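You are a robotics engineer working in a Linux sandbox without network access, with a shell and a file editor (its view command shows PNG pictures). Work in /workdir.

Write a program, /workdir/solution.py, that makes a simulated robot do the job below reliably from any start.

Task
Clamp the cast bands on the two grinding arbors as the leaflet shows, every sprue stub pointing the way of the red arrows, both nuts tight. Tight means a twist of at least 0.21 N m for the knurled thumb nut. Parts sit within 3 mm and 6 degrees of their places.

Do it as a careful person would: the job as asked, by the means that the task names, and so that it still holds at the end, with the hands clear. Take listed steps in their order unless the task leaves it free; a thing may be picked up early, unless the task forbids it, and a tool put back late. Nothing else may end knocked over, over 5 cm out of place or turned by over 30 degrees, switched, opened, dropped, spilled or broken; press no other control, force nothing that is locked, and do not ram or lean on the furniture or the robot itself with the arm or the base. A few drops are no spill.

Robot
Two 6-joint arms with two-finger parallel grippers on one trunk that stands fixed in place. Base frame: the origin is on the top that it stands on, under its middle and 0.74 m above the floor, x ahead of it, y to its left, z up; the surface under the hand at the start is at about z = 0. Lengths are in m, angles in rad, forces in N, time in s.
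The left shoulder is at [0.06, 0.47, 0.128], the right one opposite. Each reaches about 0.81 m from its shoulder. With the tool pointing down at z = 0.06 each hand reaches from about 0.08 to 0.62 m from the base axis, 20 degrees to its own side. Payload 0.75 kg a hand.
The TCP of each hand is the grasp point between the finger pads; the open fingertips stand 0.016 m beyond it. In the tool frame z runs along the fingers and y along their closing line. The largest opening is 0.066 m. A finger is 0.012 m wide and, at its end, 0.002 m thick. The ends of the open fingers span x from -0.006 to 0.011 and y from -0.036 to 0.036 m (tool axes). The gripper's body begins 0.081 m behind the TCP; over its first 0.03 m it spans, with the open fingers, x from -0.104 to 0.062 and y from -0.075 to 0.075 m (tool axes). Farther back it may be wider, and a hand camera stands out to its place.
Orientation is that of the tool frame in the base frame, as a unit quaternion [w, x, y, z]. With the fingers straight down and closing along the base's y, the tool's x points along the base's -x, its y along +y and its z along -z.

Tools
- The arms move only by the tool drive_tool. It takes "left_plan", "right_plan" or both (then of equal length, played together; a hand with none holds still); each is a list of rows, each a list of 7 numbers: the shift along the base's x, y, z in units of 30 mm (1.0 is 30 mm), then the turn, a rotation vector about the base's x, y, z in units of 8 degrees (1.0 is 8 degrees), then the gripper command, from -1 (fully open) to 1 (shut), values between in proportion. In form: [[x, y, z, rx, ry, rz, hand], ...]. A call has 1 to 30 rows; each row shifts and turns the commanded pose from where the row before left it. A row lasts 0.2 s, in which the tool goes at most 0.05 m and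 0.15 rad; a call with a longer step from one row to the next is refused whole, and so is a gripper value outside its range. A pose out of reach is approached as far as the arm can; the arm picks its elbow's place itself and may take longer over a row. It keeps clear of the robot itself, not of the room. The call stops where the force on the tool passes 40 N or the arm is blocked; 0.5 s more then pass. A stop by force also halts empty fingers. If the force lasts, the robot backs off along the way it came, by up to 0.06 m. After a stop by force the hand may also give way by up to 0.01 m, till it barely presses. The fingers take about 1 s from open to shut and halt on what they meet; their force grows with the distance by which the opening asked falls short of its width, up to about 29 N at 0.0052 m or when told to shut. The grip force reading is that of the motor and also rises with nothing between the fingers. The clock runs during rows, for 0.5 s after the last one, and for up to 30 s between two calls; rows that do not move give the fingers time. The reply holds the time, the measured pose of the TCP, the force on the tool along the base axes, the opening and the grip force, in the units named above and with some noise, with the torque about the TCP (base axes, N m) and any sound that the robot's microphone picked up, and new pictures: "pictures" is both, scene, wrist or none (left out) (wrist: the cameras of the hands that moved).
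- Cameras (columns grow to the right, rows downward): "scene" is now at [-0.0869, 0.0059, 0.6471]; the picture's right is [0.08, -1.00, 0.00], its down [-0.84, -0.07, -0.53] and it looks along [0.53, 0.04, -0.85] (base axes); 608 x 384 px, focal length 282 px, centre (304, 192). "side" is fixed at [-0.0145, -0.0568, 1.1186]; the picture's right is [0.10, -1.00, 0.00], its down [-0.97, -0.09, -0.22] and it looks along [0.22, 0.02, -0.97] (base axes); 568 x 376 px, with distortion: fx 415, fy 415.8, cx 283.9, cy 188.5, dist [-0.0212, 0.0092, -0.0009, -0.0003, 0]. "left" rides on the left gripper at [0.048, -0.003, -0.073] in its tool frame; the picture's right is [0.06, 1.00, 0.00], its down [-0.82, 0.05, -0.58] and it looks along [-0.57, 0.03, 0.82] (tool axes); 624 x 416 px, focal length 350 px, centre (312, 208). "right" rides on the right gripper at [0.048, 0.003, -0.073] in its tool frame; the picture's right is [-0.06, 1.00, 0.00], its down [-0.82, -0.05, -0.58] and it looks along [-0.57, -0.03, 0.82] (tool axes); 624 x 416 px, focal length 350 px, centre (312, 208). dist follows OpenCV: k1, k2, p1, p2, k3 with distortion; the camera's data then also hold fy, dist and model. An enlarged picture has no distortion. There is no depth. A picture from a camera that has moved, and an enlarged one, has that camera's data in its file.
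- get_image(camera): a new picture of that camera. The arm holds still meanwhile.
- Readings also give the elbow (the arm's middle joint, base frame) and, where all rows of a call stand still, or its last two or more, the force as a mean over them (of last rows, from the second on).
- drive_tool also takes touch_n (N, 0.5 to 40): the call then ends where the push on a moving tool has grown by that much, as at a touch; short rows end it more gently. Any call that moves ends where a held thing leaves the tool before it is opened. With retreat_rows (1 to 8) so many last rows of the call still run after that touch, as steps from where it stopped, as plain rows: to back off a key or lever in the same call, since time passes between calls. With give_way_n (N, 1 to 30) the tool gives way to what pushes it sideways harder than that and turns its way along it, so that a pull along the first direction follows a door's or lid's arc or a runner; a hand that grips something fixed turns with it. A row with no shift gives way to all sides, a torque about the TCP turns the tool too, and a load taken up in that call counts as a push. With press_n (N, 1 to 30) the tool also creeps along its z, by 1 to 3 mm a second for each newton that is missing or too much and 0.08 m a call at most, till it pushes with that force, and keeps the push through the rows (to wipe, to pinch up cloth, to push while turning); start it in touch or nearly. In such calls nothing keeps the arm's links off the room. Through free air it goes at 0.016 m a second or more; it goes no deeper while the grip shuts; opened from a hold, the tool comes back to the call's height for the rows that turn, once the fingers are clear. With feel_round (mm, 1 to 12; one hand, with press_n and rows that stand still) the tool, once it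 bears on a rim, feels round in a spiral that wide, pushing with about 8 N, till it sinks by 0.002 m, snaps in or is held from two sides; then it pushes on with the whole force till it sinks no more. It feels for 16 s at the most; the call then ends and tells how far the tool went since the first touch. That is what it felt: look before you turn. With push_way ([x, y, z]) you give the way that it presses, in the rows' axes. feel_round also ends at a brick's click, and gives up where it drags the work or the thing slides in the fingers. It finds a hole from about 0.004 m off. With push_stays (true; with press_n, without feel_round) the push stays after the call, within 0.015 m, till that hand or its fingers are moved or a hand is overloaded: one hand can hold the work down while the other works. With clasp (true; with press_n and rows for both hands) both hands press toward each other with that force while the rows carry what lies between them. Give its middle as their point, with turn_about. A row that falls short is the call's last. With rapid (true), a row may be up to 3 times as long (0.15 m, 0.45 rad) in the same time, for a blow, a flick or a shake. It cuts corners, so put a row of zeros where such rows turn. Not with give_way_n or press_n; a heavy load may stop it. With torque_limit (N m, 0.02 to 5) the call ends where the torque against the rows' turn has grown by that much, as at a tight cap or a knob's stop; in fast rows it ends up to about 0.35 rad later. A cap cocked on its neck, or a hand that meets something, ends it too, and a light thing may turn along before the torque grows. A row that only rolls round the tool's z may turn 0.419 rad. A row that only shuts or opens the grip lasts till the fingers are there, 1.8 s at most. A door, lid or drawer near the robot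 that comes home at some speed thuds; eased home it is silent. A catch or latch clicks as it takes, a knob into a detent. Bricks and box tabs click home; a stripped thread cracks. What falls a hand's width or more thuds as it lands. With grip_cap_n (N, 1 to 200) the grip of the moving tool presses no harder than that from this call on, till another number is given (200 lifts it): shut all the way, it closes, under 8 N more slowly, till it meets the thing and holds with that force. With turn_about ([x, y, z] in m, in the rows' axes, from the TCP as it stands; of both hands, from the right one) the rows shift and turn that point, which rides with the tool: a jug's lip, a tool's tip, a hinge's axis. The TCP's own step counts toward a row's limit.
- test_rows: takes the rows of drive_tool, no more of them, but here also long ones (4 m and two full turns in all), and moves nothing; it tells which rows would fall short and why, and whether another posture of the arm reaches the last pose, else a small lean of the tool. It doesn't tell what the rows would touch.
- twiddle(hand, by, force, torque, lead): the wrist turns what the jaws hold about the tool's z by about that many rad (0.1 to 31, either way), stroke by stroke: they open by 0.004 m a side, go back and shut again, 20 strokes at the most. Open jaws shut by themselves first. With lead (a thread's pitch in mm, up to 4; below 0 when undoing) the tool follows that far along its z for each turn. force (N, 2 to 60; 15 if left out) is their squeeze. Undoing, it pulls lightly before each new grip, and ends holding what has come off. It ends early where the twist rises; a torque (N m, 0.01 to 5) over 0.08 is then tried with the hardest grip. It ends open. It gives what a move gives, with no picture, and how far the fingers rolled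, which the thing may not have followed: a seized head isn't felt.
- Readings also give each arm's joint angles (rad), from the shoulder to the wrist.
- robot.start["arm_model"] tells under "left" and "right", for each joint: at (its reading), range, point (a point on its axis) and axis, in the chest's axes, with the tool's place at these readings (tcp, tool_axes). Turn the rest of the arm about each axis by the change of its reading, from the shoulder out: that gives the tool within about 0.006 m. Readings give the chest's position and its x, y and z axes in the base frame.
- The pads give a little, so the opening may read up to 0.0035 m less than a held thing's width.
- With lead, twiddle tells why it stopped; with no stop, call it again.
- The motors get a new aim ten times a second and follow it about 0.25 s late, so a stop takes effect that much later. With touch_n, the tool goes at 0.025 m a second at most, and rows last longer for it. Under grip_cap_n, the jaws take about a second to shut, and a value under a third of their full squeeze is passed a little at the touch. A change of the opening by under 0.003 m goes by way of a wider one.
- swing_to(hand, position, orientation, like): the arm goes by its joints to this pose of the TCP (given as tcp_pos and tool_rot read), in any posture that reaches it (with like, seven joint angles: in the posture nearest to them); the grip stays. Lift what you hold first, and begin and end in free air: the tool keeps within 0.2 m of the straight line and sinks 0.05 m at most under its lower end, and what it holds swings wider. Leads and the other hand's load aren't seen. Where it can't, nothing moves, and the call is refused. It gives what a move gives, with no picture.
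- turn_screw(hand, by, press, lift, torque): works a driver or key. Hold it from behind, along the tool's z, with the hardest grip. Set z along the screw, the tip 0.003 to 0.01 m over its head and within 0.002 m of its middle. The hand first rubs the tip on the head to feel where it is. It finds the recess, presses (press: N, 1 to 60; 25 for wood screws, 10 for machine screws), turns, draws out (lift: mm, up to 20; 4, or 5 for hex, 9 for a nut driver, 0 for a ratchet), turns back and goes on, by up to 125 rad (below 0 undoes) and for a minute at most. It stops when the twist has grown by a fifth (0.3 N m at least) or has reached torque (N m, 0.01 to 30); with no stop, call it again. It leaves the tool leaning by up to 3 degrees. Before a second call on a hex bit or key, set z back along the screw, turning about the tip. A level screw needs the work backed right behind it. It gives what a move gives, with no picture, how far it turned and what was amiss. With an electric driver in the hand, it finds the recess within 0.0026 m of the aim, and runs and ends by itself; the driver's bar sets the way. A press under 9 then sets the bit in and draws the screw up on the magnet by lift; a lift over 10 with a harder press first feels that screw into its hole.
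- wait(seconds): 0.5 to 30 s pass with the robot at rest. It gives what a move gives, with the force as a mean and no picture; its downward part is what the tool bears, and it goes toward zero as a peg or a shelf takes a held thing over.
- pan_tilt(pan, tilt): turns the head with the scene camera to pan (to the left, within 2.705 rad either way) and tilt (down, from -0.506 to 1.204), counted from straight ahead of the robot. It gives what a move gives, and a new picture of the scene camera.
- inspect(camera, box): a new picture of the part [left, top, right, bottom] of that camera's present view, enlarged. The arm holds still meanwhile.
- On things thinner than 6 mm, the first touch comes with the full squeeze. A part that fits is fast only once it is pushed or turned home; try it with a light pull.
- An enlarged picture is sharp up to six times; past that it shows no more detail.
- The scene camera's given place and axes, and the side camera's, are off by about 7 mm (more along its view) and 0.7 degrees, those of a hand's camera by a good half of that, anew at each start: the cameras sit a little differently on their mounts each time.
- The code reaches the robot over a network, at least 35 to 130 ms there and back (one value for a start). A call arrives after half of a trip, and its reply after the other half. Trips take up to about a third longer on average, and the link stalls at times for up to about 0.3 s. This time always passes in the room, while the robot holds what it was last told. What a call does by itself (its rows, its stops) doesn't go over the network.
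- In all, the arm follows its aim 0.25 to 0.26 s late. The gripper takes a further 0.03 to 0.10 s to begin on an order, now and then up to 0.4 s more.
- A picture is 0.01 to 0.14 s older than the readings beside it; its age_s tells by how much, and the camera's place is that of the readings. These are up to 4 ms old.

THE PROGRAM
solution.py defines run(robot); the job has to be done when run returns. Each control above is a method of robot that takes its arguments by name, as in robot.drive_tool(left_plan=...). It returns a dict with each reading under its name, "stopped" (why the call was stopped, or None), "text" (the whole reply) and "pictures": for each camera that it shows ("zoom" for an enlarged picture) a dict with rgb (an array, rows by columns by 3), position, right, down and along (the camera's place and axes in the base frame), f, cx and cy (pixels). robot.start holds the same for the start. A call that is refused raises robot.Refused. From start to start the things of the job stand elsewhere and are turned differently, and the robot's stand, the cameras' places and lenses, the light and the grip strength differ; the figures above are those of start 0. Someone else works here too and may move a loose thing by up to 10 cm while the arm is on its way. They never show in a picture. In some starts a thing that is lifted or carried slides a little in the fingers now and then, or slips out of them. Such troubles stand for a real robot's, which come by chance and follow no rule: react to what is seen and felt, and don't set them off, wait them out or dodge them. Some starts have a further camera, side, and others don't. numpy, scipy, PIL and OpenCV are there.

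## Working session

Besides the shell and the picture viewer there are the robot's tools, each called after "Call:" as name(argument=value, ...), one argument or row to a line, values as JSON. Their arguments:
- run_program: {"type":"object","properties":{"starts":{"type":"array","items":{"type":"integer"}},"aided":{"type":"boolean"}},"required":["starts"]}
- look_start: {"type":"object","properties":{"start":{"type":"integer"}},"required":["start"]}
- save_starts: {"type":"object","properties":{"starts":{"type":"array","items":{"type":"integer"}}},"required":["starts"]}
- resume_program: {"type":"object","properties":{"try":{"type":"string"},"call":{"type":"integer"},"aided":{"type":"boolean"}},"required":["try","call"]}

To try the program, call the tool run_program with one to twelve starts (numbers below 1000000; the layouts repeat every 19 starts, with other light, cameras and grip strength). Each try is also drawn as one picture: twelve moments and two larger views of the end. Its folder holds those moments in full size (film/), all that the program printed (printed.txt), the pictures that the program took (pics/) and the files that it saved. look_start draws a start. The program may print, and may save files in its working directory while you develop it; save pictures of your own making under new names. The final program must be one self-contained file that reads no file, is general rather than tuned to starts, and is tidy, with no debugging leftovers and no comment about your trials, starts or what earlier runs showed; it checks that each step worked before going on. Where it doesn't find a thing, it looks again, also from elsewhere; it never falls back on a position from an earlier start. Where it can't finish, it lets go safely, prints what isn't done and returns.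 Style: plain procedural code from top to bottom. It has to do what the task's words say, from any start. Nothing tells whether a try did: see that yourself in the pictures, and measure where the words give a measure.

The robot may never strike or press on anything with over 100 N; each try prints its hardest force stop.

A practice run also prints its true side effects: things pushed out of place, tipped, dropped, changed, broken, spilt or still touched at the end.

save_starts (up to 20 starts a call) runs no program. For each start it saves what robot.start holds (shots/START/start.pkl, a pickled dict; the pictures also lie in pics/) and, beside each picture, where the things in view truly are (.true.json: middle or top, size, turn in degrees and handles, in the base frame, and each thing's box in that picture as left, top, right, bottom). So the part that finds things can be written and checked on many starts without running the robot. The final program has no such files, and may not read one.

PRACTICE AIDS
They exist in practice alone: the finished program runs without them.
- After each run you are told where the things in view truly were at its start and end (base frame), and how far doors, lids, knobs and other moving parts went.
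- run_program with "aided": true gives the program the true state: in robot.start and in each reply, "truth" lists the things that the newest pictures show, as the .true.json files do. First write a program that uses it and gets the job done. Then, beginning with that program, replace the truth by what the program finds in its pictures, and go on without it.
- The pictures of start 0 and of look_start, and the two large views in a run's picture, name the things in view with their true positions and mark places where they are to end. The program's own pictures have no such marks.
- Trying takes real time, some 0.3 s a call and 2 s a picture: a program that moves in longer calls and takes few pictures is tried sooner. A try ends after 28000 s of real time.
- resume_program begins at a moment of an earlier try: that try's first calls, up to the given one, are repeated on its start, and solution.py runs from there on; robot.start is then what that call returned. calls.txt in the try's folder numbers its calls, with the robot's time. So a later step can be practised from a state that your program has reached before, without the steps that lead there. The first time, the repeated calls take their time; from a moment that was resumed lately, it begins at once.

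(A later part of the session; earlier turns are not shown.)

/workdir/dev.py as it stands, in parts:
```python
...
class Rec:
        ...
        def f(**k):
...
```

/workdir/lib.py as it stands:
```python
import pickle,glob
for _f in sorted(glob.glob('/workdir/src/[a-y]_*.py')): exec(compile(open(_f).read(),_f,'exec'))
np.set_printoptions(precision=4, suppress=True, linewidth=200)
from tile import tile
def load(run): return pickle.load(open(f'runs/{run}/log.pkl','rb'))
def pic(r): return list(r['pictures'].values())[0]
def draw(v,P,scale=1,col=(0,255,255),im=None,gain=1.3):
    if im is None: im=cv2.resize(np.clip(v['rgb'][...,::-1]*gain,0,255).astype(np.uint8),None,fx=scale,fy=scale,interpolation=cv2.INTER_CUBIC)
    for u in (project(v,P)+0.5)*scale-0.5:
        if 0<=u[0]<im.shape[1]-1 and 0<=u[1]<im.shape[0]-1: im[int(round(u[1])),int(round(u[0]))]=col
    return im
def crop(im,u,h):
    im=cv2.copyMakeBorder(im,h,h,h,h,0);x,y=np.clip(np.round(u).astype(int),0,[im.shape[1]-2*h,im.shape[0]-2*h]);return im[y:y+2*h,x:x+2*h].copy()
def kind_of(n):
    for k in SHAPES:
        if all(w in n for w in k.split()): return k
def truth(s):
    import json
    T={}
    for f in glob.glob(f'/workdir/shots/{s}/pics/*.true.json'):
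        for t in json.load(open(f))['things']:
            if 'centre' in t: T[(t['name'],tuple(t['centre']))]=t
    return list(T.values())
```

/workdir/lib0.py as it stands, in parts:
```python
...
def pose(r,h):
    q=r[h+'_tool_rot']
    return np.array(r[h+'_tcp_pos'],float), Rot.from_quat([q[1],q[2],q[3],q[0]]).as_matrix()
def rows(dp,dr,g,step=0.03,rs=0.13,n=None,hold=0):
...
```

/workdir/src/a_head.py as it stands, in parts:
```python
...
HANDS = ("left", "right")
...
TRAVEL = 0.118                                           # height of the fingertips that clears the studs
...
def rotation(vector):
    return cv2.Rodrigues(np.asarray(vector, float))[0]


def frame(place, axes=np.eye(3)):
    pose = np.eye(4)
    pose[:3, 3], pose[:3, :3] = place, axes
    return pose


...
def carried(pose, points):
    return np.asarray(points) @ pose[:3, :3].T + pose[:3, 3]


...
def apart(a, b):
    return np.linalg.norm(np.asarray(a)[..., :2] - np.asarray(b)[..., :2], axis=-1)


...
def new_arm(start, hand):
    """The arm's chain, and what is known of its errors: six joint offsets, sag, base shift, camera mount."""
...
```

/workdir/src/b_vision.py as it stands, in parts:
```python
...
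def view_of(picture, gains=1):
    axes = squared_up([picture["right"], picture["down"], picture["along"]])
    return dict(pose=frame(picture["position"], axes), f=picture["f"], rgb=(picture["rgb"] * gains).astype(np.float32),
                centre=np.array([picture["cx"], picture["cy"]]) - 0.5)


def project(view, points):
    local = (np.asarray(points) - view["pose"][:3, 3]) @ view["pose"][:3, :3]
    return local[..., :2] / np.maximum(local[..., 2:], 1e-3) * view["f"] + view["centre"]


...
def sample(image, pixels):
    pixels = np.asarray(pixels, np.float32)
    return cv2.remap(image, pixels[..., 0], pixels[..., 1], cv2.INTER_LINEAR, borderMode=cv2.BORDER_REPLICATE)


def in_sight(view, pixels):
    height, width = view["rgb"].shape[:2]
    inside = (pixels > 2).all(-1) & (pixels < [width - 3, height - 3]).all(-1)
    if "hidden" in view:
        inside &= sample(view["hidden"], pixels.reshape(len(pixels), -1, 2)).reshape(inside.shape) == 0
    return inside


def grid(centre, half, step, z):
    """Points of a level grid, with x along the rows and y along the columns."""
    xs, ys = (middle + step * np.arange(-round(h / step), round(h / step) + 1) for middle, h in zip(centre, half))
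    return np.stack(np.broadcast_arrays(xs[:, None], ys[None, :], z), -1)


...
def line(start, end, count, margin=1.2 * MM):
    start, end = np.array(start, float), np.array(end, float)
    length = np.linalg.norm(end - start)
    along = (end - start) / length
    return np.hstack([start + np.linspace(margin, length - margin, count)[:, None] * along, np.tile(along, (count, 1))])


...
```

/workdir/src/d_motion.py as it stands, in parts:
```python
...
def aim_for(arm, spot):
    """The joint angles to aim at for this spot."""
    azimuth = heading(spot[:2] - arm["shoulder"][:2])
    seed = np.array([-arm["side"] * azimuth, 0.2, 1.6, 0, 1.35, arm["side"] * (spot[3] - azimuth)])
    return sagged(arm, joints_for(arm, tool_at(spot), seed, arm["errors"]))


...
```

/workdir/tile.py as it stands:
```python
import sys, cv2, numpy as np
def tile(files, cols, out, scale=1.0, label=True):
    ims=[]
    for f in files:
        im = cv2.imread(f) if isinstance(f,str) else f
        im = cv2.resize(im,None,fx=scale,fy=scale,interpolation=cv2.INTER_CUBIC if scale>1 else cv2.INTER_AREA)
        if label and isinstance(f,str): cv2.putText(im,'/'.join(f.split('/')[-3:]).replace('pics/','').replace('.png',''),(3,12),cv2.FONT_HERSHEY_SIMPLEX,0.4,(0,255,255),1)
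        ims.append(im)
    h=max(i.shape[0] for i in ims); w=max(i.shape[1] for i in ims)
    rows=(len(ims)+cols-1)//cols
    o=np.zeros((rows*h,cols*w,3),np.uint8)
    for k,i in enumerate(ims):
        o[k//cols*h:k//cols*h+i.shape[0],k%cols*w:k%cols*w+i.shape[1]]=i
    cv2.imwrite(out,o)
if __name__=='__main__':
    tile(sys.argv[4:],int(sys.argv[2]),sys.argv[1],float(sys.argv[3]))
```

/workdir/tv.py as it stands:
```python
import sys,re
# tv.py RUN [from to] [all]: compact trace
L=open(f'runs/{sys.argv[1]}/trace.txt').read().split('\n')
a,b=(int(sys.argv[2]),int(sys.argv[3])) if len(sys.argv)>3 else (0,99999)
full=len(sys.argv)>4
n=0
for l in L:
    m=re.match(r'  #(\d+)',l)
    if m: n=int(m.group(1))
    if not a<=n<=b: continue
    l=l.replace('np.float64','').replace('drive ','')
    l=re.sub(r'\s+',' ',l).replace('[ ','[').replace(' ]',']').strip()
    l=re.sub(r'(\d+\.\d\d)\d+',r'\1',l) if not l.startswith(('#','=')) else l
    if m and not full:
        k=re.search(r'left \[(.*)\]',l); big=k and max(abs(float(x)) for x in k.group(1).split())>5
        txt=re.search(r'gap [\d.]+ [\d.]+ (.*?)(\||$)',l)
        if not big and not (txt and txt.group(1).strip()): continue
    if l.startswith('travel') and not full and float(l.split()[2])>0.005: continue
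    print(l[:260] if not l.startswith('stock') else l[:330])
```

Call:
run_program(
  starts=[0,1,3],
)

```text
start 0: the program ran to its end; ended at 857 s after 531 calls; force stops 0; side effects: none; picture: runs/014_start0/film.png
truly, at the start (base frame, m): cast rose gold band middle [0.169, 0.377, 0.024], turned -57.0 degrees; blue spacer middle [0.161, 0.324, 0.024], turned 150.0 degrees; cast rose gold band middle [0.154, 0.271, 0.024], turned 97.0 degrees; small clamp collar middle [0.227, 0.371, 0.028], turned -32.0 degrees; cast yellow gold band middle [0.222, 0.317, 0.024], turned 21.0 degrees; black spacer middle [0.213, 0.262, 0.024], turned 174.0 degrees; cast yellow gold band middle [0.267, -0.106, 0.024], turned 64.0 degrees; black spacer middle [0.25, -0.16, 0.024], turned 11.0 degrees; cast yellow gold band middle [0.233, -0.214, 0.024], turned -142.0 degrees; blue spacer middle [0.323, -0.124, 0.024], turned -65.0 degrees; cast rose gold band middle [0.307, -0.179, 0.024], turned -118.0 degrees; large clamp collar middle [0.292, -0.23, 0.028], turned 89.0 degrees; orange bridge bar middle [0.327, 0.179, 0.018], turned -91.0 degrees; knurled thumb nut middle [0.326, 0.052, 0.008], turned -29.0 degrees; knurled thumb nut middle [0.133, -0.158, 0.008], turned -95.0 degrees; left ring board middle [0.19, 0.32, 0.012], turned -97.0 degrees
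truly, at the end (base frame, m): cast rose gold band middle [0.216, 0.107, 0.042], turned 178.0 degrees; blue spacer middle [0.218, 0.023, 0.048], turned 127.0 degrees; cast rose gold band middle [0.216, 0.107, 0.054], turned -179.0 degrees; small clamp collar middle [0.218, 0.107, 0.064], turned -36.0 degrees; cast yellow gold band middle [0.216, 0.023, 0.029], turned -180.0 degrees; black spacer middle [0.218, 0.107, 0.048], turned 175.0 degrees; cast yellow gold band middle [0.216, 0.023, 0.054], turned -180.0 degrees; black spacer middle [0.218, 0.107, 0.035], turned 23.0 degrees; cast yellow gold band middle [0.216, 0.023, 0.041], turned 180.0 degrees; blue spacer middle [0.218, 0.023, 0.035], turned -69.0 degrees; cast rose gold band middle [0.216, 0.107, 0.029], turned -180.0 degrees; large clamp collar middle [0.218, 0.023, 0.064], turned 89.0 degrees; orange bridge bar middle [0.219, 0.066, 0.075], turned -90.0 degrees; knurled thumb nut middle [0.218, 0.023, 0.087], turned -31.0 degrees; knurled thumb nut middle [0.218, 0.107, 0.087], turned 163.0 degrees; left ring board middle [0.19, 0.321, 0.012], turned -97.0 degrees

start 1: the program ran to its end; ended at 873 s after 571 calls; force stops 0; side effects: none; picture: runs/014_start1/film.png
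truly, at the start (base frame, m): cast rose gold band middle [0.128, 0.192, 0.024], turned -17.0 degrees; blue spacer middle [0.156, 0.146, 0.024], turned -170.0 degrees; cast rose gold band middle [0.185, 0.102, 0.024], turned 137.0 degrees; small clamp collar middle [0.176, 0.225, 0.028], turned 8.0 degrees; cast yellow gold band middle [0.208, 0.181, 0.024], turned 61.0 degrees; black spacer middle [0.237, 0.133, 0.024], turned -146.0 degrees; cast yellow gold band middle [0.312, -0.19, 0.024], turned 58.0 degrees; black spacer middle [0.29, -0.242, 0.024], turned 5.0 degrees; cast yellow gold band middle [0.268, -0.294, 0.024], turned -148.0 degrees; blue spacer middle [0.367, -0.214, 0.024], turned -71.0 degrees; cast rose gold band middle [0.345, -0.267, 0.024], turned -124.0 degrees; large clamp collar middle [0.325, -0.316, 0.028], turned 83.0 degrees; orange bridge bar middle [0.385, -0.035, 0.018], turned -99.0 degrees; knurled thumb nut middle [0.357, 0.168, 0.008], turned 74.0 degrees; knurled thumb nut middle [0.058, -0.237, 0.008], turned -17.0 degrees; right ring board middle [0.318, -0.254, 0.012], turned -112.0 degrees
truly, at the end (base frame, m): cast rose gold band middle [0.266, 0.007, 0.054], turned -179.0 degrees; blue spacer middle [0.268, -0.077, 0.048], turned -108.0 degrees; cast rose gold band middle [0.266, 0.007, 0.042], turned -180.0 degrees; small clamp collar middle [0.177, 0.226, 0.028], turned 9.0 degrees; cast yellow gold band middle [0.266, -0.077, 0.029], turned 180.0 degrees; black spacer middle [0.268, 0.007, 0.035], turned -145.0 degrees; cast yellow gold band middle [0.266, -0.077, 0.054], turned 179.0 degrees; black spacer middle [0.268, 0.007, 0.048], turned -20.0 degrees; cast yellow gold band middle [0.266, -0.077, 0.042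], turned 180.0 degrees; blue spacer middle [0.268, -0.077, 0.035], turned -73.0 degrees; cast rose gold band middle [0.266, 0.007, 0.029], turned 180.0 degrees; large clamp collar middle [0.324, -0.317, 0.028], turned 82.0 degrees; orange bridge bar middle [0.385, -0.035, 0.018], turned -99.0 degrees; knurled thumb nut middle [0.357, 0.168, 0.008], turned 74.0 degrees; knurled thumb nut middle [0.058, -0.237, 0.008], turned -17.0 degrees; right ring board middle [0.318, -0.255, 0.012], turned -113.0 degrees
Traceback (most recent call last):
  File "solution.py", line 1260, in run
    try: _run(Rec(robot))
         ~~~~^^^^^^^^^^^^
  File "solution.py", line 1226, in run
    fit_one(robot, shop, kind, shop["plate"] @ level(arbor + [0, 0, top], np.pi / 2 if kind == "bar" else np.pi))
    ~~~~~~~^^^^^^^^^^^^^^^^^^^^^^^^^^^^^^^^^^^^^^^^^^^^^^^^^^^^^^^^^^^^^^^^^^^^^^^^^^^^^^^^^^^^^^^^^^^^^^^^^^^^^^
  File "solution.py", line 1213, in fit_one
    raise RuntimeError(f"the {kind} could not be put on")
RuntimeError: the small collar could not be put on

start 3: the program ran to its end; ended at 799 s after 517 calls; force stops 0; side effects: none; picture: runs/014_start3/film.png
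truly, at the start (base frame, m): cast rose gold band middle [0.097, 0.247, 0.024], turned -83.0 degrees; blue spacer middle [0.067, 0.203, 0.024], turned 124.0 degrees; cast rose gold band middle [0.038, 0.159, 0.024], turned 71.0 degrees; small clamp collar middle [0.147, 0.217, 0.028], turned -58.0 degrees; cast yellow gold band middle [0.119, 0.17, 0.024], turned -5.0 degrees; black spacer middle [0.088, 0.124, 0.024], turned 148.0 degrees; cast yellow gold band middle [0.244, -0.146, 0.024], turned 60.0 degrees; black spacer middle [0.224, -0.2, 0.024], turned 7.0 degrees; cast yellow gold band middle [0.203, -0.253, 0.024], turned -146.0 degrees; blue spacer middle [0.299, -0.169, 0.024], turned -69.0 degrees; cast rose gold band middle [0.279, -0.223, 0.024], turned -122.0 degrees; large clamp collar middle [0.261, -0.272, 0.028], turned 85.0 degrees; orange bridge bar middle [0.316, 0.01, 0.018], turned -103.0 degrees; knurled thumb nut middle [0.284, 0.175, 0.008], turned 136.0 degrees; knurled thumb nut middle [0.087, -0.256, 0.008], turned 70.0 degrees; wooden rest middle [0.316, 0.01, 0.007], turned -103.0 degrees
truly, at the end (base frame, m): cast rose gold band middle [0.216, 0.057, 0.041], turned 180.0 degrees; blue spacer middle [0.218, -0.027, 0.048], turned 123.0 degrees; cast rose gold band middle [0.216, 0.057, 0.054], turned 179.0 degrees; small clamp collar middle [0.218, 0.057, 0.064], turned -60.0 degrees; cast yellow gold band middle [0.216, -0.027, 0.041], turned -178.0 degrees; black spacer middle [0.218, 0.057, 0.048], turned 147.0 degrees; cast yellow gold band middle [0.216, -0.027, 0.054], turned -179.0 degrees; black spacer middle [0.218, 0.057, 0.035], turned 18.0 degrees; cast yellow gold band middle [0.216, -0.027, 0.029], turned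 180.0 degrees; blue spacer middle [0.218, -0.027, 0.035], turned -70.0 degrees; cast rose gold band middle [0.216, 0.057, 0.029], turned 180.0 degrees; large clamp collar middle [0.218, -0.027, 0.064], turned 83.0 degrees; orange bridge bar middle [0.217, 0.016, 0.075], turned -90.0 degrees; knurled thumb nut middle [0.218, -0.027, 0.087], turned 138.0 degrees; knurled thumb nut middle [0.218, 0.057, 0.087], turned -89.0 degrees; right ring board middle [0.251, -0.212, 0.012], turned -111.0 degrees
```

```bash
cd /workdir && python3 tv.py 014_start1 | awk '/===== small/{p=1} p' | cut -c1-200 | head -24; echo; grep -n "span" runs/014_start0/trace.txt | head; awk '/span/{p++} p==1' runs/014_start0/trace.txt | cut -c1-200 | head -34
```

```text
===== small collar left [0.166 0.216 0.021] attempt 0
#430 661.3 r F [0.7, 1.1, -5.9] T -0.1 gap 0.0374 0.1 hardest press of base, trunk or arm so far: 62 N | to [270. -450. 158. 0.] left [0.2 0.8 -1.1 -0.2]
#431 662.3 swing r F [-1.0, -2.1, -5.3] T 0.12 gap 0.0374 0.0 hardest press of base, trunk or arm so far: 62 N
#432 664.2 l F [0.0, -1.4, -4.4] T 0.09 gap 0.033 0.0 stopped in row 7 (left hand): the arm was blocked; the commanded pose is now the measured one the left upper arm leant on something, up to 32 N ha
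locate small collar [121.26 160.86 0.] lvl 0 score -0.0 sup 0.0 [(-0.0), (-0.0), (0.0)]
#434 665.7 l F [-1.0, -1.6, -2.5] T 0.14 gap 0.033 0.1 stopped in row 3 (left hand): the arm was blocked (upper arm on something outside); the commanded pose is now the measured one the left upper arm
locate small collar [120.98 161.53 0.] lvl 0 score 0.0 sup 0.0 [(-0.0), (-0.0), (0.0)]
#436 667.6 l F [-5.6, -1.1, -4.4] T 0.1 gap 0.033 0.1 the left upper arm leant on something, up to 7 N hardest press of base, trunk or arm so far: 62 N | to [270. 450. 158. 0.] left [1.6 -1.4 1.4 -0.]
#437 668.6 swing l F [-0.5, 2.0, -5.0] T -0.11 gap 0.033 0.2 hardest press of base, trunk or arm so far: 62 N
stock bar(374,-42)0.72 large(317,-326)0.75 nut(347,160)0.76 nut(49,-247)0.73 small(407,160)0.45
===== small collar left [0.407 0.16 0.021] attempt 1
travel 1 -0.00
#445 679.6 l F [-9.4, 9.2, -2.6] T -0.13 gap 0.033 0.0 hardest press of base, trunk or arm so far: 62 N | to [407. 160. 118. 0.] left [-1.4 1.2 -2.7 0.2]
locate small collar [423.74 166.35 12.36] lvl 0.01 score 0.37 sup 0.11 [(0.22), (0.23), (0.21)]
travel 1 -0.00
#447 686.6 l F [8.2, -6.3, 0.3] T 0.12 gap 0.033 0.0 hardest press of base, trunk or arm so far: 62 N
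#448 687.3 l F [10.2, -8.3, 1.3] T 0.12 gap 0.033 0.1 hardest press of base, trunk or arm so far: 62 N | to [407. 160. 118. -210.] left [-1.8 -0.9 0.9 -0.3]
locate small collar [434.25 166.43 19.53] lvl 0.02 score 0.23 sup 0.16 [(0.2), (0.15), (0.11)]
#450 689.1 l F [10.1, -8.5, 0.6] T -0.12 gap 0.033 0.1 hardest press of base, trunk or arm so far: 62 N | to [348.9 156.7 118. -209.7] left [-0.2 -0.8 0.3 0.]
#451 695.8 l F [6.7, -0.5, 2.7] T -0.08 gap 0.033 0.0 hardest press of base, trunk or arm so far: 62 N
#452 696.5 l F [6.8, -1.2, 2.6] T -0.08 gap 0.033 0.0 hardest press of base, trunk or arm so far: 62 N | to [270. 450. 158. 0.] left [-0.6 -0.8 -1.7 0.1]
#453 697.5 swing l F [-1.0, -0.7, -4.6] T 0.1 gap 0.033 0.0 hardest press of base, trunk or arm so far: 62 N
stock bar(374,-42)0.72 large(317,-326)0.75 nut(347,160)0.77 nut(49,-247)0.73 small(413,115)0.44
===== small collar left [0.413 0.115 0.021] attempt 2

538:span -4.0143 1.7453
604:span -4.1888 1.5708
span -4.0143 1.7453
  #448 668.5 drive l F [-0.6, -2.2, 4.9] T 0.06 gap 0.0267 29.4 
stroke [ 207.6158   95.1126   91.6615 -229.208 ]
  #449 670.0 drive l F [0.6, -2.4, 3.4] T 0.02 gap 0.0334 0.1 
  #450 673.4 drive l F [0.2, -1.1, 2.0] T -0.02 gap 0.0334 0.1 
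  #451 674.9 drive l F [0.5, -0.2, 1.7] T -0.02 gap 0.0263 29.1 
  #452 679.7 drive l F [0.3, -1.9, 2.7] T 0.12 gap 0.0258 29.2 
stroke [ 207.4894   95.4027   89.3393 -229.1508]
  #453 681.2 drive l F [-0.3, 1.4, 0.5] T 0.01 gap 0.0341 0.0 
  #454 684.6 drive l F [-0.6, 1.7, 0.8] T -0.05 gap 0.0341 0.0 
  #455 686.1 drive l F [-0.1, -2.2, 1.7] T -0.11 gap 0.026 29.1 
  #456 692.1 drive l F [0.0, -3.6, 4.1] T 0.1 gap 0.0259 29.0 
stroke [ 206.3045   95.6488   86.9081 -229.0964]
  #457 693.5 drive l F [-0.5, -1.2, 1.6] T 0.11 gap 0.0339 0.1 
  #458 697.0 drive l F [1.2, -3.4, 2.7] T -0.1 gap 0.0339 0.1 
  #459 698.4 drive l F [-0.7, -1.1, 2.5] T -0.11 gap 0.026 28.7 
  #460 704.0 drive l F [-0.6, -4.0, 3.4] T 0.12 gap 0.0259 29.4 
stroke [ 207.1852   95.0891   85.7759 -228.9953]
  #461 705.5 drive l F [-0.2, -0.3, 0.9] T 0.11 gap 0.0337 0.1 
  #462 709.0 drive l F [0.0, -0.1, 1.3] T -0.08 gap 0.0337 0.0 
  #463 710.5 drive l F [0.3, -1.7, 2.2] T -0.11 gap 0.0264 28.6 
  #464 714.9 drive l F [0.0, -3.5, 3.7] T 0.17 gap 0.0259 29.4 
stroke [ 207.0116   95.511    84.3023 -229.4789]
  #465 716.4 drive l F [1.3, -4.2, 3.2] T 0.11 gap 0.0335 0.0 
  #466 720.0 drive l F [1.0, -0.8, 0.7] T -0.1 gap 0.0335 0.1 
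  #467 721.4 drive l F [0.9, -4.3, 2.2] T -0.1 gap 0.0257 29.0 
  #468 726.6 drive l F [-1.5, -0.5, 1.2] T 0.14 gap 0.0256 28.8 
stroke [ 206.967    95.6088   81.8285 -229.3655]
  #469 728.1 drive l F [1.7, -5.0, 1.8] T 0.08 gap 0.0339 0.1 
  #470 731.5 drive l F [0.4, -2.8, 1.4] T -0.05 gap 0.0339 0.0 
  #471 733.0 drive l F [-1.3, 1.0, -0.4] T 0.02 gap 0.026 29.5 
  #472 738.2 drive l F [0.7, -2.2, 2.8] T 0.13 gap 0.0259 29.3 
stroke [ 207.2237   95.0052   80.7437 -229.1088]
  #473 739.6 drive l F [-1.9, 1.4, 1.4] T 0.14 gap 0.0338 0.0 
```

```bash
cd /workdir && grep -n -m3 "leant" runs/014_start1/trace.txt | cut -c1-420; n=$(grep -n -m1 "leant" runs/014_start1/trace.txt | cut -d: -f1); sed -n "$((n-5)),$((n+2))p" runs/014_start1/trace.txt | cut -c1-170; grep -c leant runs/014_start*/trace.txt; echo;  awk '/span/{p++} p==1' runs/014_start0/trace.txt | cut -c1-250 | sed -n 35,48p; grep -h "^stock" runs/014_start1/trace.txt | head -1
```

```text
179:  #151 227.7 drive l F [-1.3, 0.4, -4.9] T 0.12 gap 0.0332 0.0 stopped in row 6 (left hand): the arm was blocked (upper arm on something outside); the commanded pose is now the measured one the left upper arm leant on something, up to 62 N hardest press of base, trunk or arm so far: 62 N | to [116. 184. 118.   0.] left [-104.9 -185.4  -74.7   -2. ]
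182:  #153 229.0 drive l F [-1.4, -1.4, -4.6] T 0.1 gap 0.0332 0.1 stopped in row 3 (left hand): the arm was blocked (upper arm on something outside); the commanded pose is now the measured one the left upper arm leant on something, up to 59 N hardest press of base, trunk or arm so far: 62 N | to [116. 184. 118.  90.] left [-104.1 -185.1  -69.9   80.2]
185:  #155 230.8 drive l F [-5.8, -1.1, -4.5] T 0.11 gap 0.0332 0.0  the left upper arm leant on something, up to 6 N hardest press of base, trunk or arm so far: 62 N | to [270. 450. 158.   0.] left [-1.5 -0.2  0.   0.3]
===== rose band left [0.116 0.184 0.021] attempt 0
travel 1 0.0184
  #149 225.0 drive r F [0.2, 1.4, -5.0] T -0.15 gap 0.0366 0.1  | to [ 270. -450.  158.    0.] left [ 1.3 -1.4 -3.4 -0.2]
  #150 226.0 swing r F [-4.4, 1.6, -5.0] T -0.08 gap 0.0366 0.0 
travel 1 0.0186
  #151 227.7 drive l F [-1.3, 0.4, -4.9] T 0.12 gap 0.0332 0.0 stopped in row 6 (left hand): the arm was blocked (upper arm on something outside); the commanded pose is n
locate rose band [ 67.3975 124.9965   0.    ] lvl 0 score -0.0 sup 0.0 [np.float64(-0.0), np.float64(-0.0), np.float64(0.0)]
travel 1 0.0184
runs/014_start0/trace.txt:0
runs/014_start1/trace.txt:15
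runs/014_start3/trace.txt:0

  #474 743.1 drive l F [-0.1, 1.0, 1.9] T -0.11 gap 0.0338 0.1 
  #475 744.5 drive l F [0.0, -0.6, 1.9] T -0.08 gap 0.0258 29.2 
  #476 746.7 drive l F [-1.6, 0.6, 1.1] T -0.22 gap 0.0259 28.8 stopped in row 5 (left hand): the torque grew by the amount asked; the commanded pose is now the measured one
stroke [203.2663  94.4884  79.6567  11.6394]
  #477 748.1 drive l F [-0.2, 0.2, -0.4] T -0.12 gap 0.0391 0.1 
  #478 749.4 drive l F [-0.6, 0.9, -5.6] T 0.02 gap 0.0391 0.1  | to [204.7  94.7 118.   11.8] left [-3.1 -0.9  1.7 -0.7]
travel 1 0.0194
  #479 750.6 drive l F [3.9, -9.8, 1.2] T 0.08 gap 0.0391 0.1  | to [177.   95.6 118.   -0.5] left [-1.9  0.7  0.8 -0.9]
placed [-0.9 -0.1 -0.1  0.  -0.1  0. ] sup 0.1591 tint 0.8162 stub 1
===== nut left [0.315 0.041 0.   ] attempt 0
travel 1 0.0191
  #481 752.7 drive l F [-9.3, 14.0, -4.2] T 0.11 gap 0.0391 0.0  | to [315.  41. 118.   0.] left [-3.8 -0.7 -1.7 -0.9]
locate nut [314.5629  40.3799  -1.5124] lvl 0 score 0.7933 sup 1.0 [np.float64(1.21), np.float64(0.97)]
plan [20.0002 20.    ] 0.0073 0.0061 0.0361
stock bar(374,-42)0.72 black(226,125)0.53 black(281,-251)0.49 blue (357,-222)0.63 blue (146,137)0.53 large(317,-324)0.76 nut(347,160)0.76 nut(49,-247)0.73 rose (337,-274)0.73 rose (116,184)0.66 rose (178,92)0.65 small(167,218)0.75 yello(195,171)0.45 yello(303,-199)0.43 yello(261,-301)0.42
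```

View /workdir/runs/014_start1/film.png

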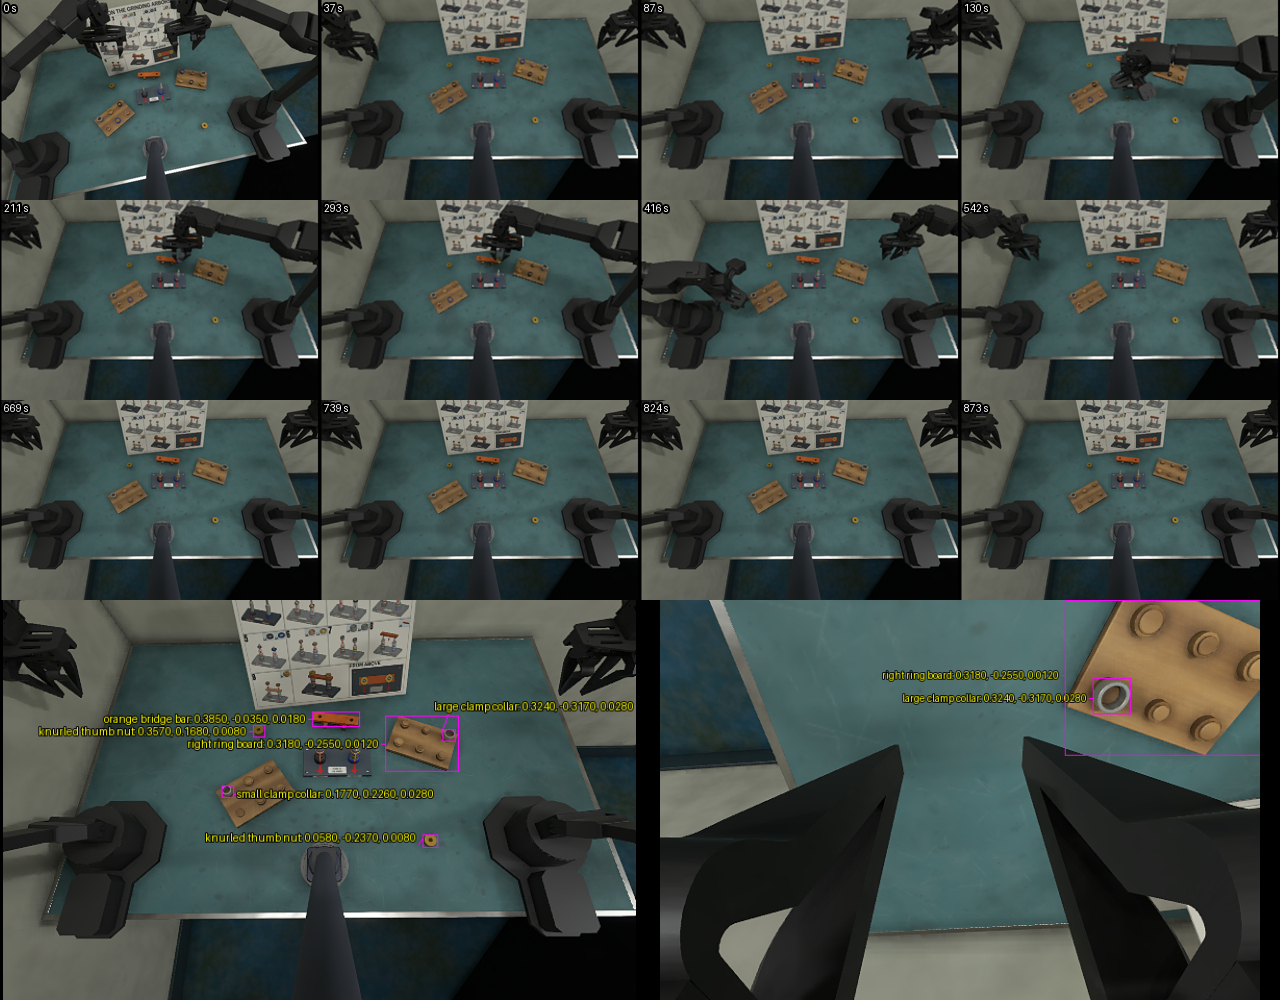

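```bash
cd /workdir && cat > w1.py <<'EOF'
from lib import *
L=load('014_start1');s=pickle.load(open('shots/1/start.pkl','rb'));arm=new_arm(s,'left')
def elbow(arm,q):
    link=np.eye(4)
    for axis,point,angle in list(zip(arm['axes'],arm['points'],q-arm['at']))[:2]:
        t=rotation(axis*angle);link=link@frame(point-t@point,t)
    return carried(link,arm['points'][2])
for t,k in L:
    if t=='glide' and k['hand']=='left' and np.abs(k['q']-k['want']).max()>0.1: print(k['q'],elbow(arm,k['q']))
for r in ('014_start0','014_start1','014_start3'):
    print(r,[max(elbow(new_arm(s,h),k['q'])[1]*sg for t,k in load(r) if t=='glide' and k['hand']==h) for h,sg in (('left',1),('right',-1))])
ims=[]
for n in range(19):
    s=pickle.load(open(f'shots/{n}/start.pkl','rb'));v=view_of(s['pictures']['scene'])
    P=grid([0.25,0],(0.55,0.95),0.006,0);u=project(v,P);im=sample(v['rgb'],u)*in_sight(v,u)[...,None]
    im=np.clip(im[::-1,::-1,::-1]*1.5,0,255).astype(np.uint8).copy()
    for y in (0.47,-0.47,0.6,-0.6): cv2.line(im,(int((0.95-y)/0.006),0),(int((0.95-y)/0.006),200),(0,255,255) if abs(y)>.5 else (255,0,255))
    cv2.line(im,(0,50),(400,50),(0,255,0));cv2.putText(im,str(n),(3,14),0,0.5,(255,255,255));ims.append(im)
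    print(n,[np.round(s[h+'_tcp_pos'],2).tolist() for h in HANDS],end=' ' if n%2==0 else '\n')
tile(ims,4,'v/a.png')
EOF
rm -f v/*.png; python3 w1.py
```

```text
[ 0.417 -0.534  2.124  0.091  1.581  0.511] [-0.0327  0.511   0.4166]
[ 0.417 -0.534  2.14   0.094  1.567  0.646] [-0.0327  0.511   0.4166]
[ 0.555 -0.456  2.107  0.091  1.531  0.63 ] [-0.0068  0.5114  0.4236]
[ 0.6   -0.442  2.119  0.086  1.494  0.885] [-0.0014  0.512   0.4247]
[ 1.705 -0.428  2.302  0.086  1.297  1.279] [0.0696 0.5397 0.4257]
[1.735 0.195 1.799 0.14  1.227 1.105] [0.0411 0.3549 0.4108]
[ 0.426 -0.527  2.129  0.094  1.564  0.518] [-0.0305  0.511   0.4173]
[ 0.428 -0.527  2.142  0.093  1.56   0.661] [-0.0304  0.5112  0.4173]
[ 1.714 -0.428  2.292  0.087  1.314  1.281] [0.0702 0.5396 0.4257]
[1.778 0.311 1.67  0.148 1.255 1.117] [0.0296 0.3246 0.3955]
[ 0.531 -0.469  2.154  0.091  1.503  0.614] [-0.0111  0.5117  0.4226]
[ 0.527 -0.473  2.169  0.089  1.47   0.81 ] [-0.0122  0.512   0.4222]
014_start0 [np.float64(0.5677745520312731), np.float64(0.48063202681821654)]
014_start1 [np.float64(0.539652737281866), np.float64(0.48121759099004174)]
014_start3 [np.float64(0.5371994761617734), np.float64(0.5380945204525528)]
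0 [[0.39, 0.38, 0.25], [0.3, -0.47, 0.32]] 1 [[0.33, 0.11, 0.25], [0.31, -0.18, 0.25]]
2 [[0.3, 0.29, 0.28], [0.28, -0.04, 0.25]] 3 [[0.34, 0.24, 0.25], [0.27, -0.1, 0.29]]
4 [[0.32, 0.15, 0.28], [0.33, -0.13, 0.25]] 5 [[0.31, 0.17, 0.25], [0.34, -0.11, 0.25]]
6 [[0.31, 0.17, 0.25], [0.29, -0.03, 0.25]] 7 [[0.35, 0.07, 0.25], [0.3, -0.19, 0.25]]
8 [[0.3, 0.18, 0.29], [0.34, -0.08, 0.25]] 9 [[0.38, 0.31, 0.25], [0.34, -0.08, 0.25]]
10 [[0.34, 0.24, 0.25], [0.29, -0.03, 0.25]] 11 [[0.34, 0.1, 0.25], [0.32, -0.15, 0.28]]
12 [[0.33, 0.14, 0.28], [0.33, -0.12, 0.25]] 13 [[0.33, 0.13, 0.25], [0.32, -0.15, 0.25]]
14 [[0.33, 0.14, 0.25], [0.31, -0.18, 0.28]] 15 [[0.35, 0.24, 0.25], [0.28, -0.04, 0.25]]
16 [[0.31, 0.17, 0.25], [0.26, -0.12, 0.29]] 17 [[0.32, 0.14, 0.25], [0.32, -0.15, 0.25]]
18 [[0.31, 0.28, 0.3], [0.3, -0.47, 0.32]] 
```

View /workdir/v/a.png

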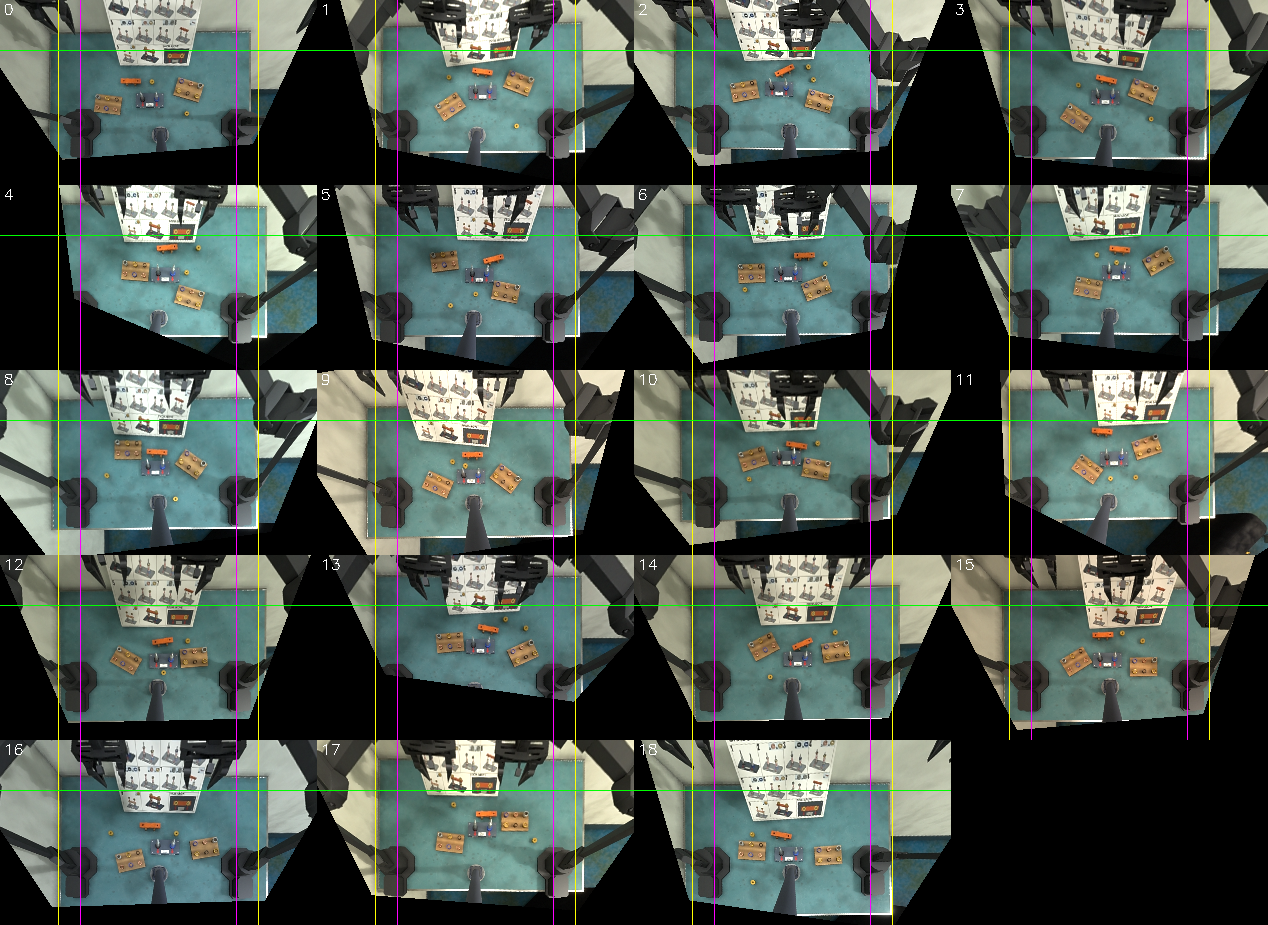

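```bash
cd /workdir && cat > w2.py <<'EOF'
from lib import *
def elbow(arm,q):
    link=np.eye(4)
    for axis,point,angle in list(zip(arm['axes'],arm['points'],q-arm['at']))[:2]:
        t=rotation(axis*angle);link=link@frame(point-t@point,t)
    return carried(link,arm['points'][2])
def outer(arm,p,z):
    q=aim_for(arm,np.array([*p[:2],z,0]));az=abs(q[0]);return elbow(arm,q)[1]+0.056*abs(np.cos(az))+0.025*np.sin(az)
for n in range(19):
    ws=[]
    for m in (n,n+19):
        s=pickle.load(open(f'shots/{m}/start.pkl','rb'));v=view_of(s['pictures']['scene'])
        P=grid([0.36,0.6],(0.1,0.15),0.002,0);u=project(v,P);im=sample(v['rgb'],u);ok=in_sight(v,u)
        g=np.log((im[...,1]+6)/(im[...,0]+6));d=np.median((g[:,:-3]-g[:,3:])*ok[:,3:],0);ws.append('%.3f(%.2f)'%(P[0,d.argmax()+1,1],d.max()))
    arm=new_arm(s,'left');ps=[t['centre'] for t in truth(n) if kind_of(t['name']) and 'board' not in t['name'] and t['centre'][1]>0]
    print(n,*ws,'elbow out at travel %.3f, at 0.075: %.3f'%tuple(max(outer(arm,p,z) for p in ps) for z in (TRAVEL,0.075)),'rmin %.3f'%min(apart(p,arm['shoulder']) for p in ps))
for p in ([0.36,0.42],[0.37,0.45],[0.27,0.45]): print(p,[round(outer(arm,p,z),3) for z in (0.118,0.16,0.2,0.23)])
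print([[round(outer(arm,arm['shoulder'][:2]+r*np.array([np.cos(a),-np.sin(a)]),0.118),3) for a in np.radians([0,15,30,45,60,90])] for r in (0.25,0.3,0.33)])
EOF
python3 w2.py
```

```text
0 0.644(0.19) 0.690(0.21) elbow out at travel 0.627, at 0.075: 0.617 rmin 0.143
1 0.554(0.21) 0.574(0.21) elbow out at travel 0.530, at 0.075: 0.513 rmin 0.271
2 0.698(0.21) 0.674(0.25) elbow out at travel 0.580, at 0.075: 0.567 rmin 0.213
3 0.644(0.22) 0.640(0.19) elbow out at travel 0.564, at 0.075: 0.545 rmin 0.226
4 0.522(0.01) 0.578(0.18) elbow out at travel 0.484, at 0.075: 0.470 rmin 0.338
5 0.596(0.23) 0.572(0.17) elbow out at travel 0.483, at 0.075: 0.472 rmin 0.335
6 0.642(0.21) 0.656(0.22) elbow out at travel 0.571, at 0.075: 0.554 rmin 0.228
7 0.574(0.21) 0.568(0.21) elbow out at travel 0.502, at 0.075: 0.484 rmin 0.297
8 0.630(0.17) 0.648(0.18) elbow out at travel 0.596, at 0.075: 0.580 rmin 0.200
9 0.646(0.19) 0.640(0.18) elbow out at travel 0.590, at 0.075: 0.571 rmin 0.204
10 0.662(0.17) 0.632(0.20) elbow out at travel 0.546, at 0.075: 0.528 rmin 0.250
11 0.586(0.24) 0.560(0.24) elbow out at travel 0.487, at 0.075: 0.472 rmin 0.323
12 0.588(0.23) 0.606(0.26) elbow out at travel 0.551, at 0.075: 0.533 rmin 0.249
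13 0.594(0.23) 0.580(0.18) elbow out at travel 0.483, at 0.075: 0.469 rmin 0.337
14 0.596(0.20) 0.584(0.24) elbow out at travel 0.509, at 0.075: 0.495 rmin 0.301
15 0.630(0.20) 0.626(0.19) elbow out at travel 0.571, at 0.075: 0.553 rmin 0.227
16 0.580(0.18) 0.590(0.23) elbow out at travel 0.545, at 0.075: 0.531 rmin 0.245
17 0.574(0.19) 0.610(0.19) elbow out at travel 0.521, at 0.075: 0.504 rmin 0.278
18 0.642(0.22) 0.650(0.15) elbow out at travel 0.605, at 0.075: 0.587 rmin 0.190
[0.36, 0.42] [np.float64(0.526), np.float64(0.528), np.float64(0.529), np.float64(0.529)]
[0.37, 0.45] [np.float64(0.526), np.float64(0.527), np.float64(0.527), np.float64(0.527)]
[0.27, 0.45] [np.float64(0.535), np.float64(0.536), np.float64(0.537), np.float64(0.537)]
[[np.float64(0.526), np.float64(0.54), np.float64(0.549), np.float64(0.553), np.float64(0.551), np.float64(0.531)], [np.float64(0.526), np.float64(0.527), np.float64(0.524), np.float64(0.518), np.float64(0.508), np.float64(0.481)], [np.float64(0.526), np.float64(0.52), np.float64(0.51), np.float64(0.498), np.float64(0.483), np.float64(0.453)]]
```

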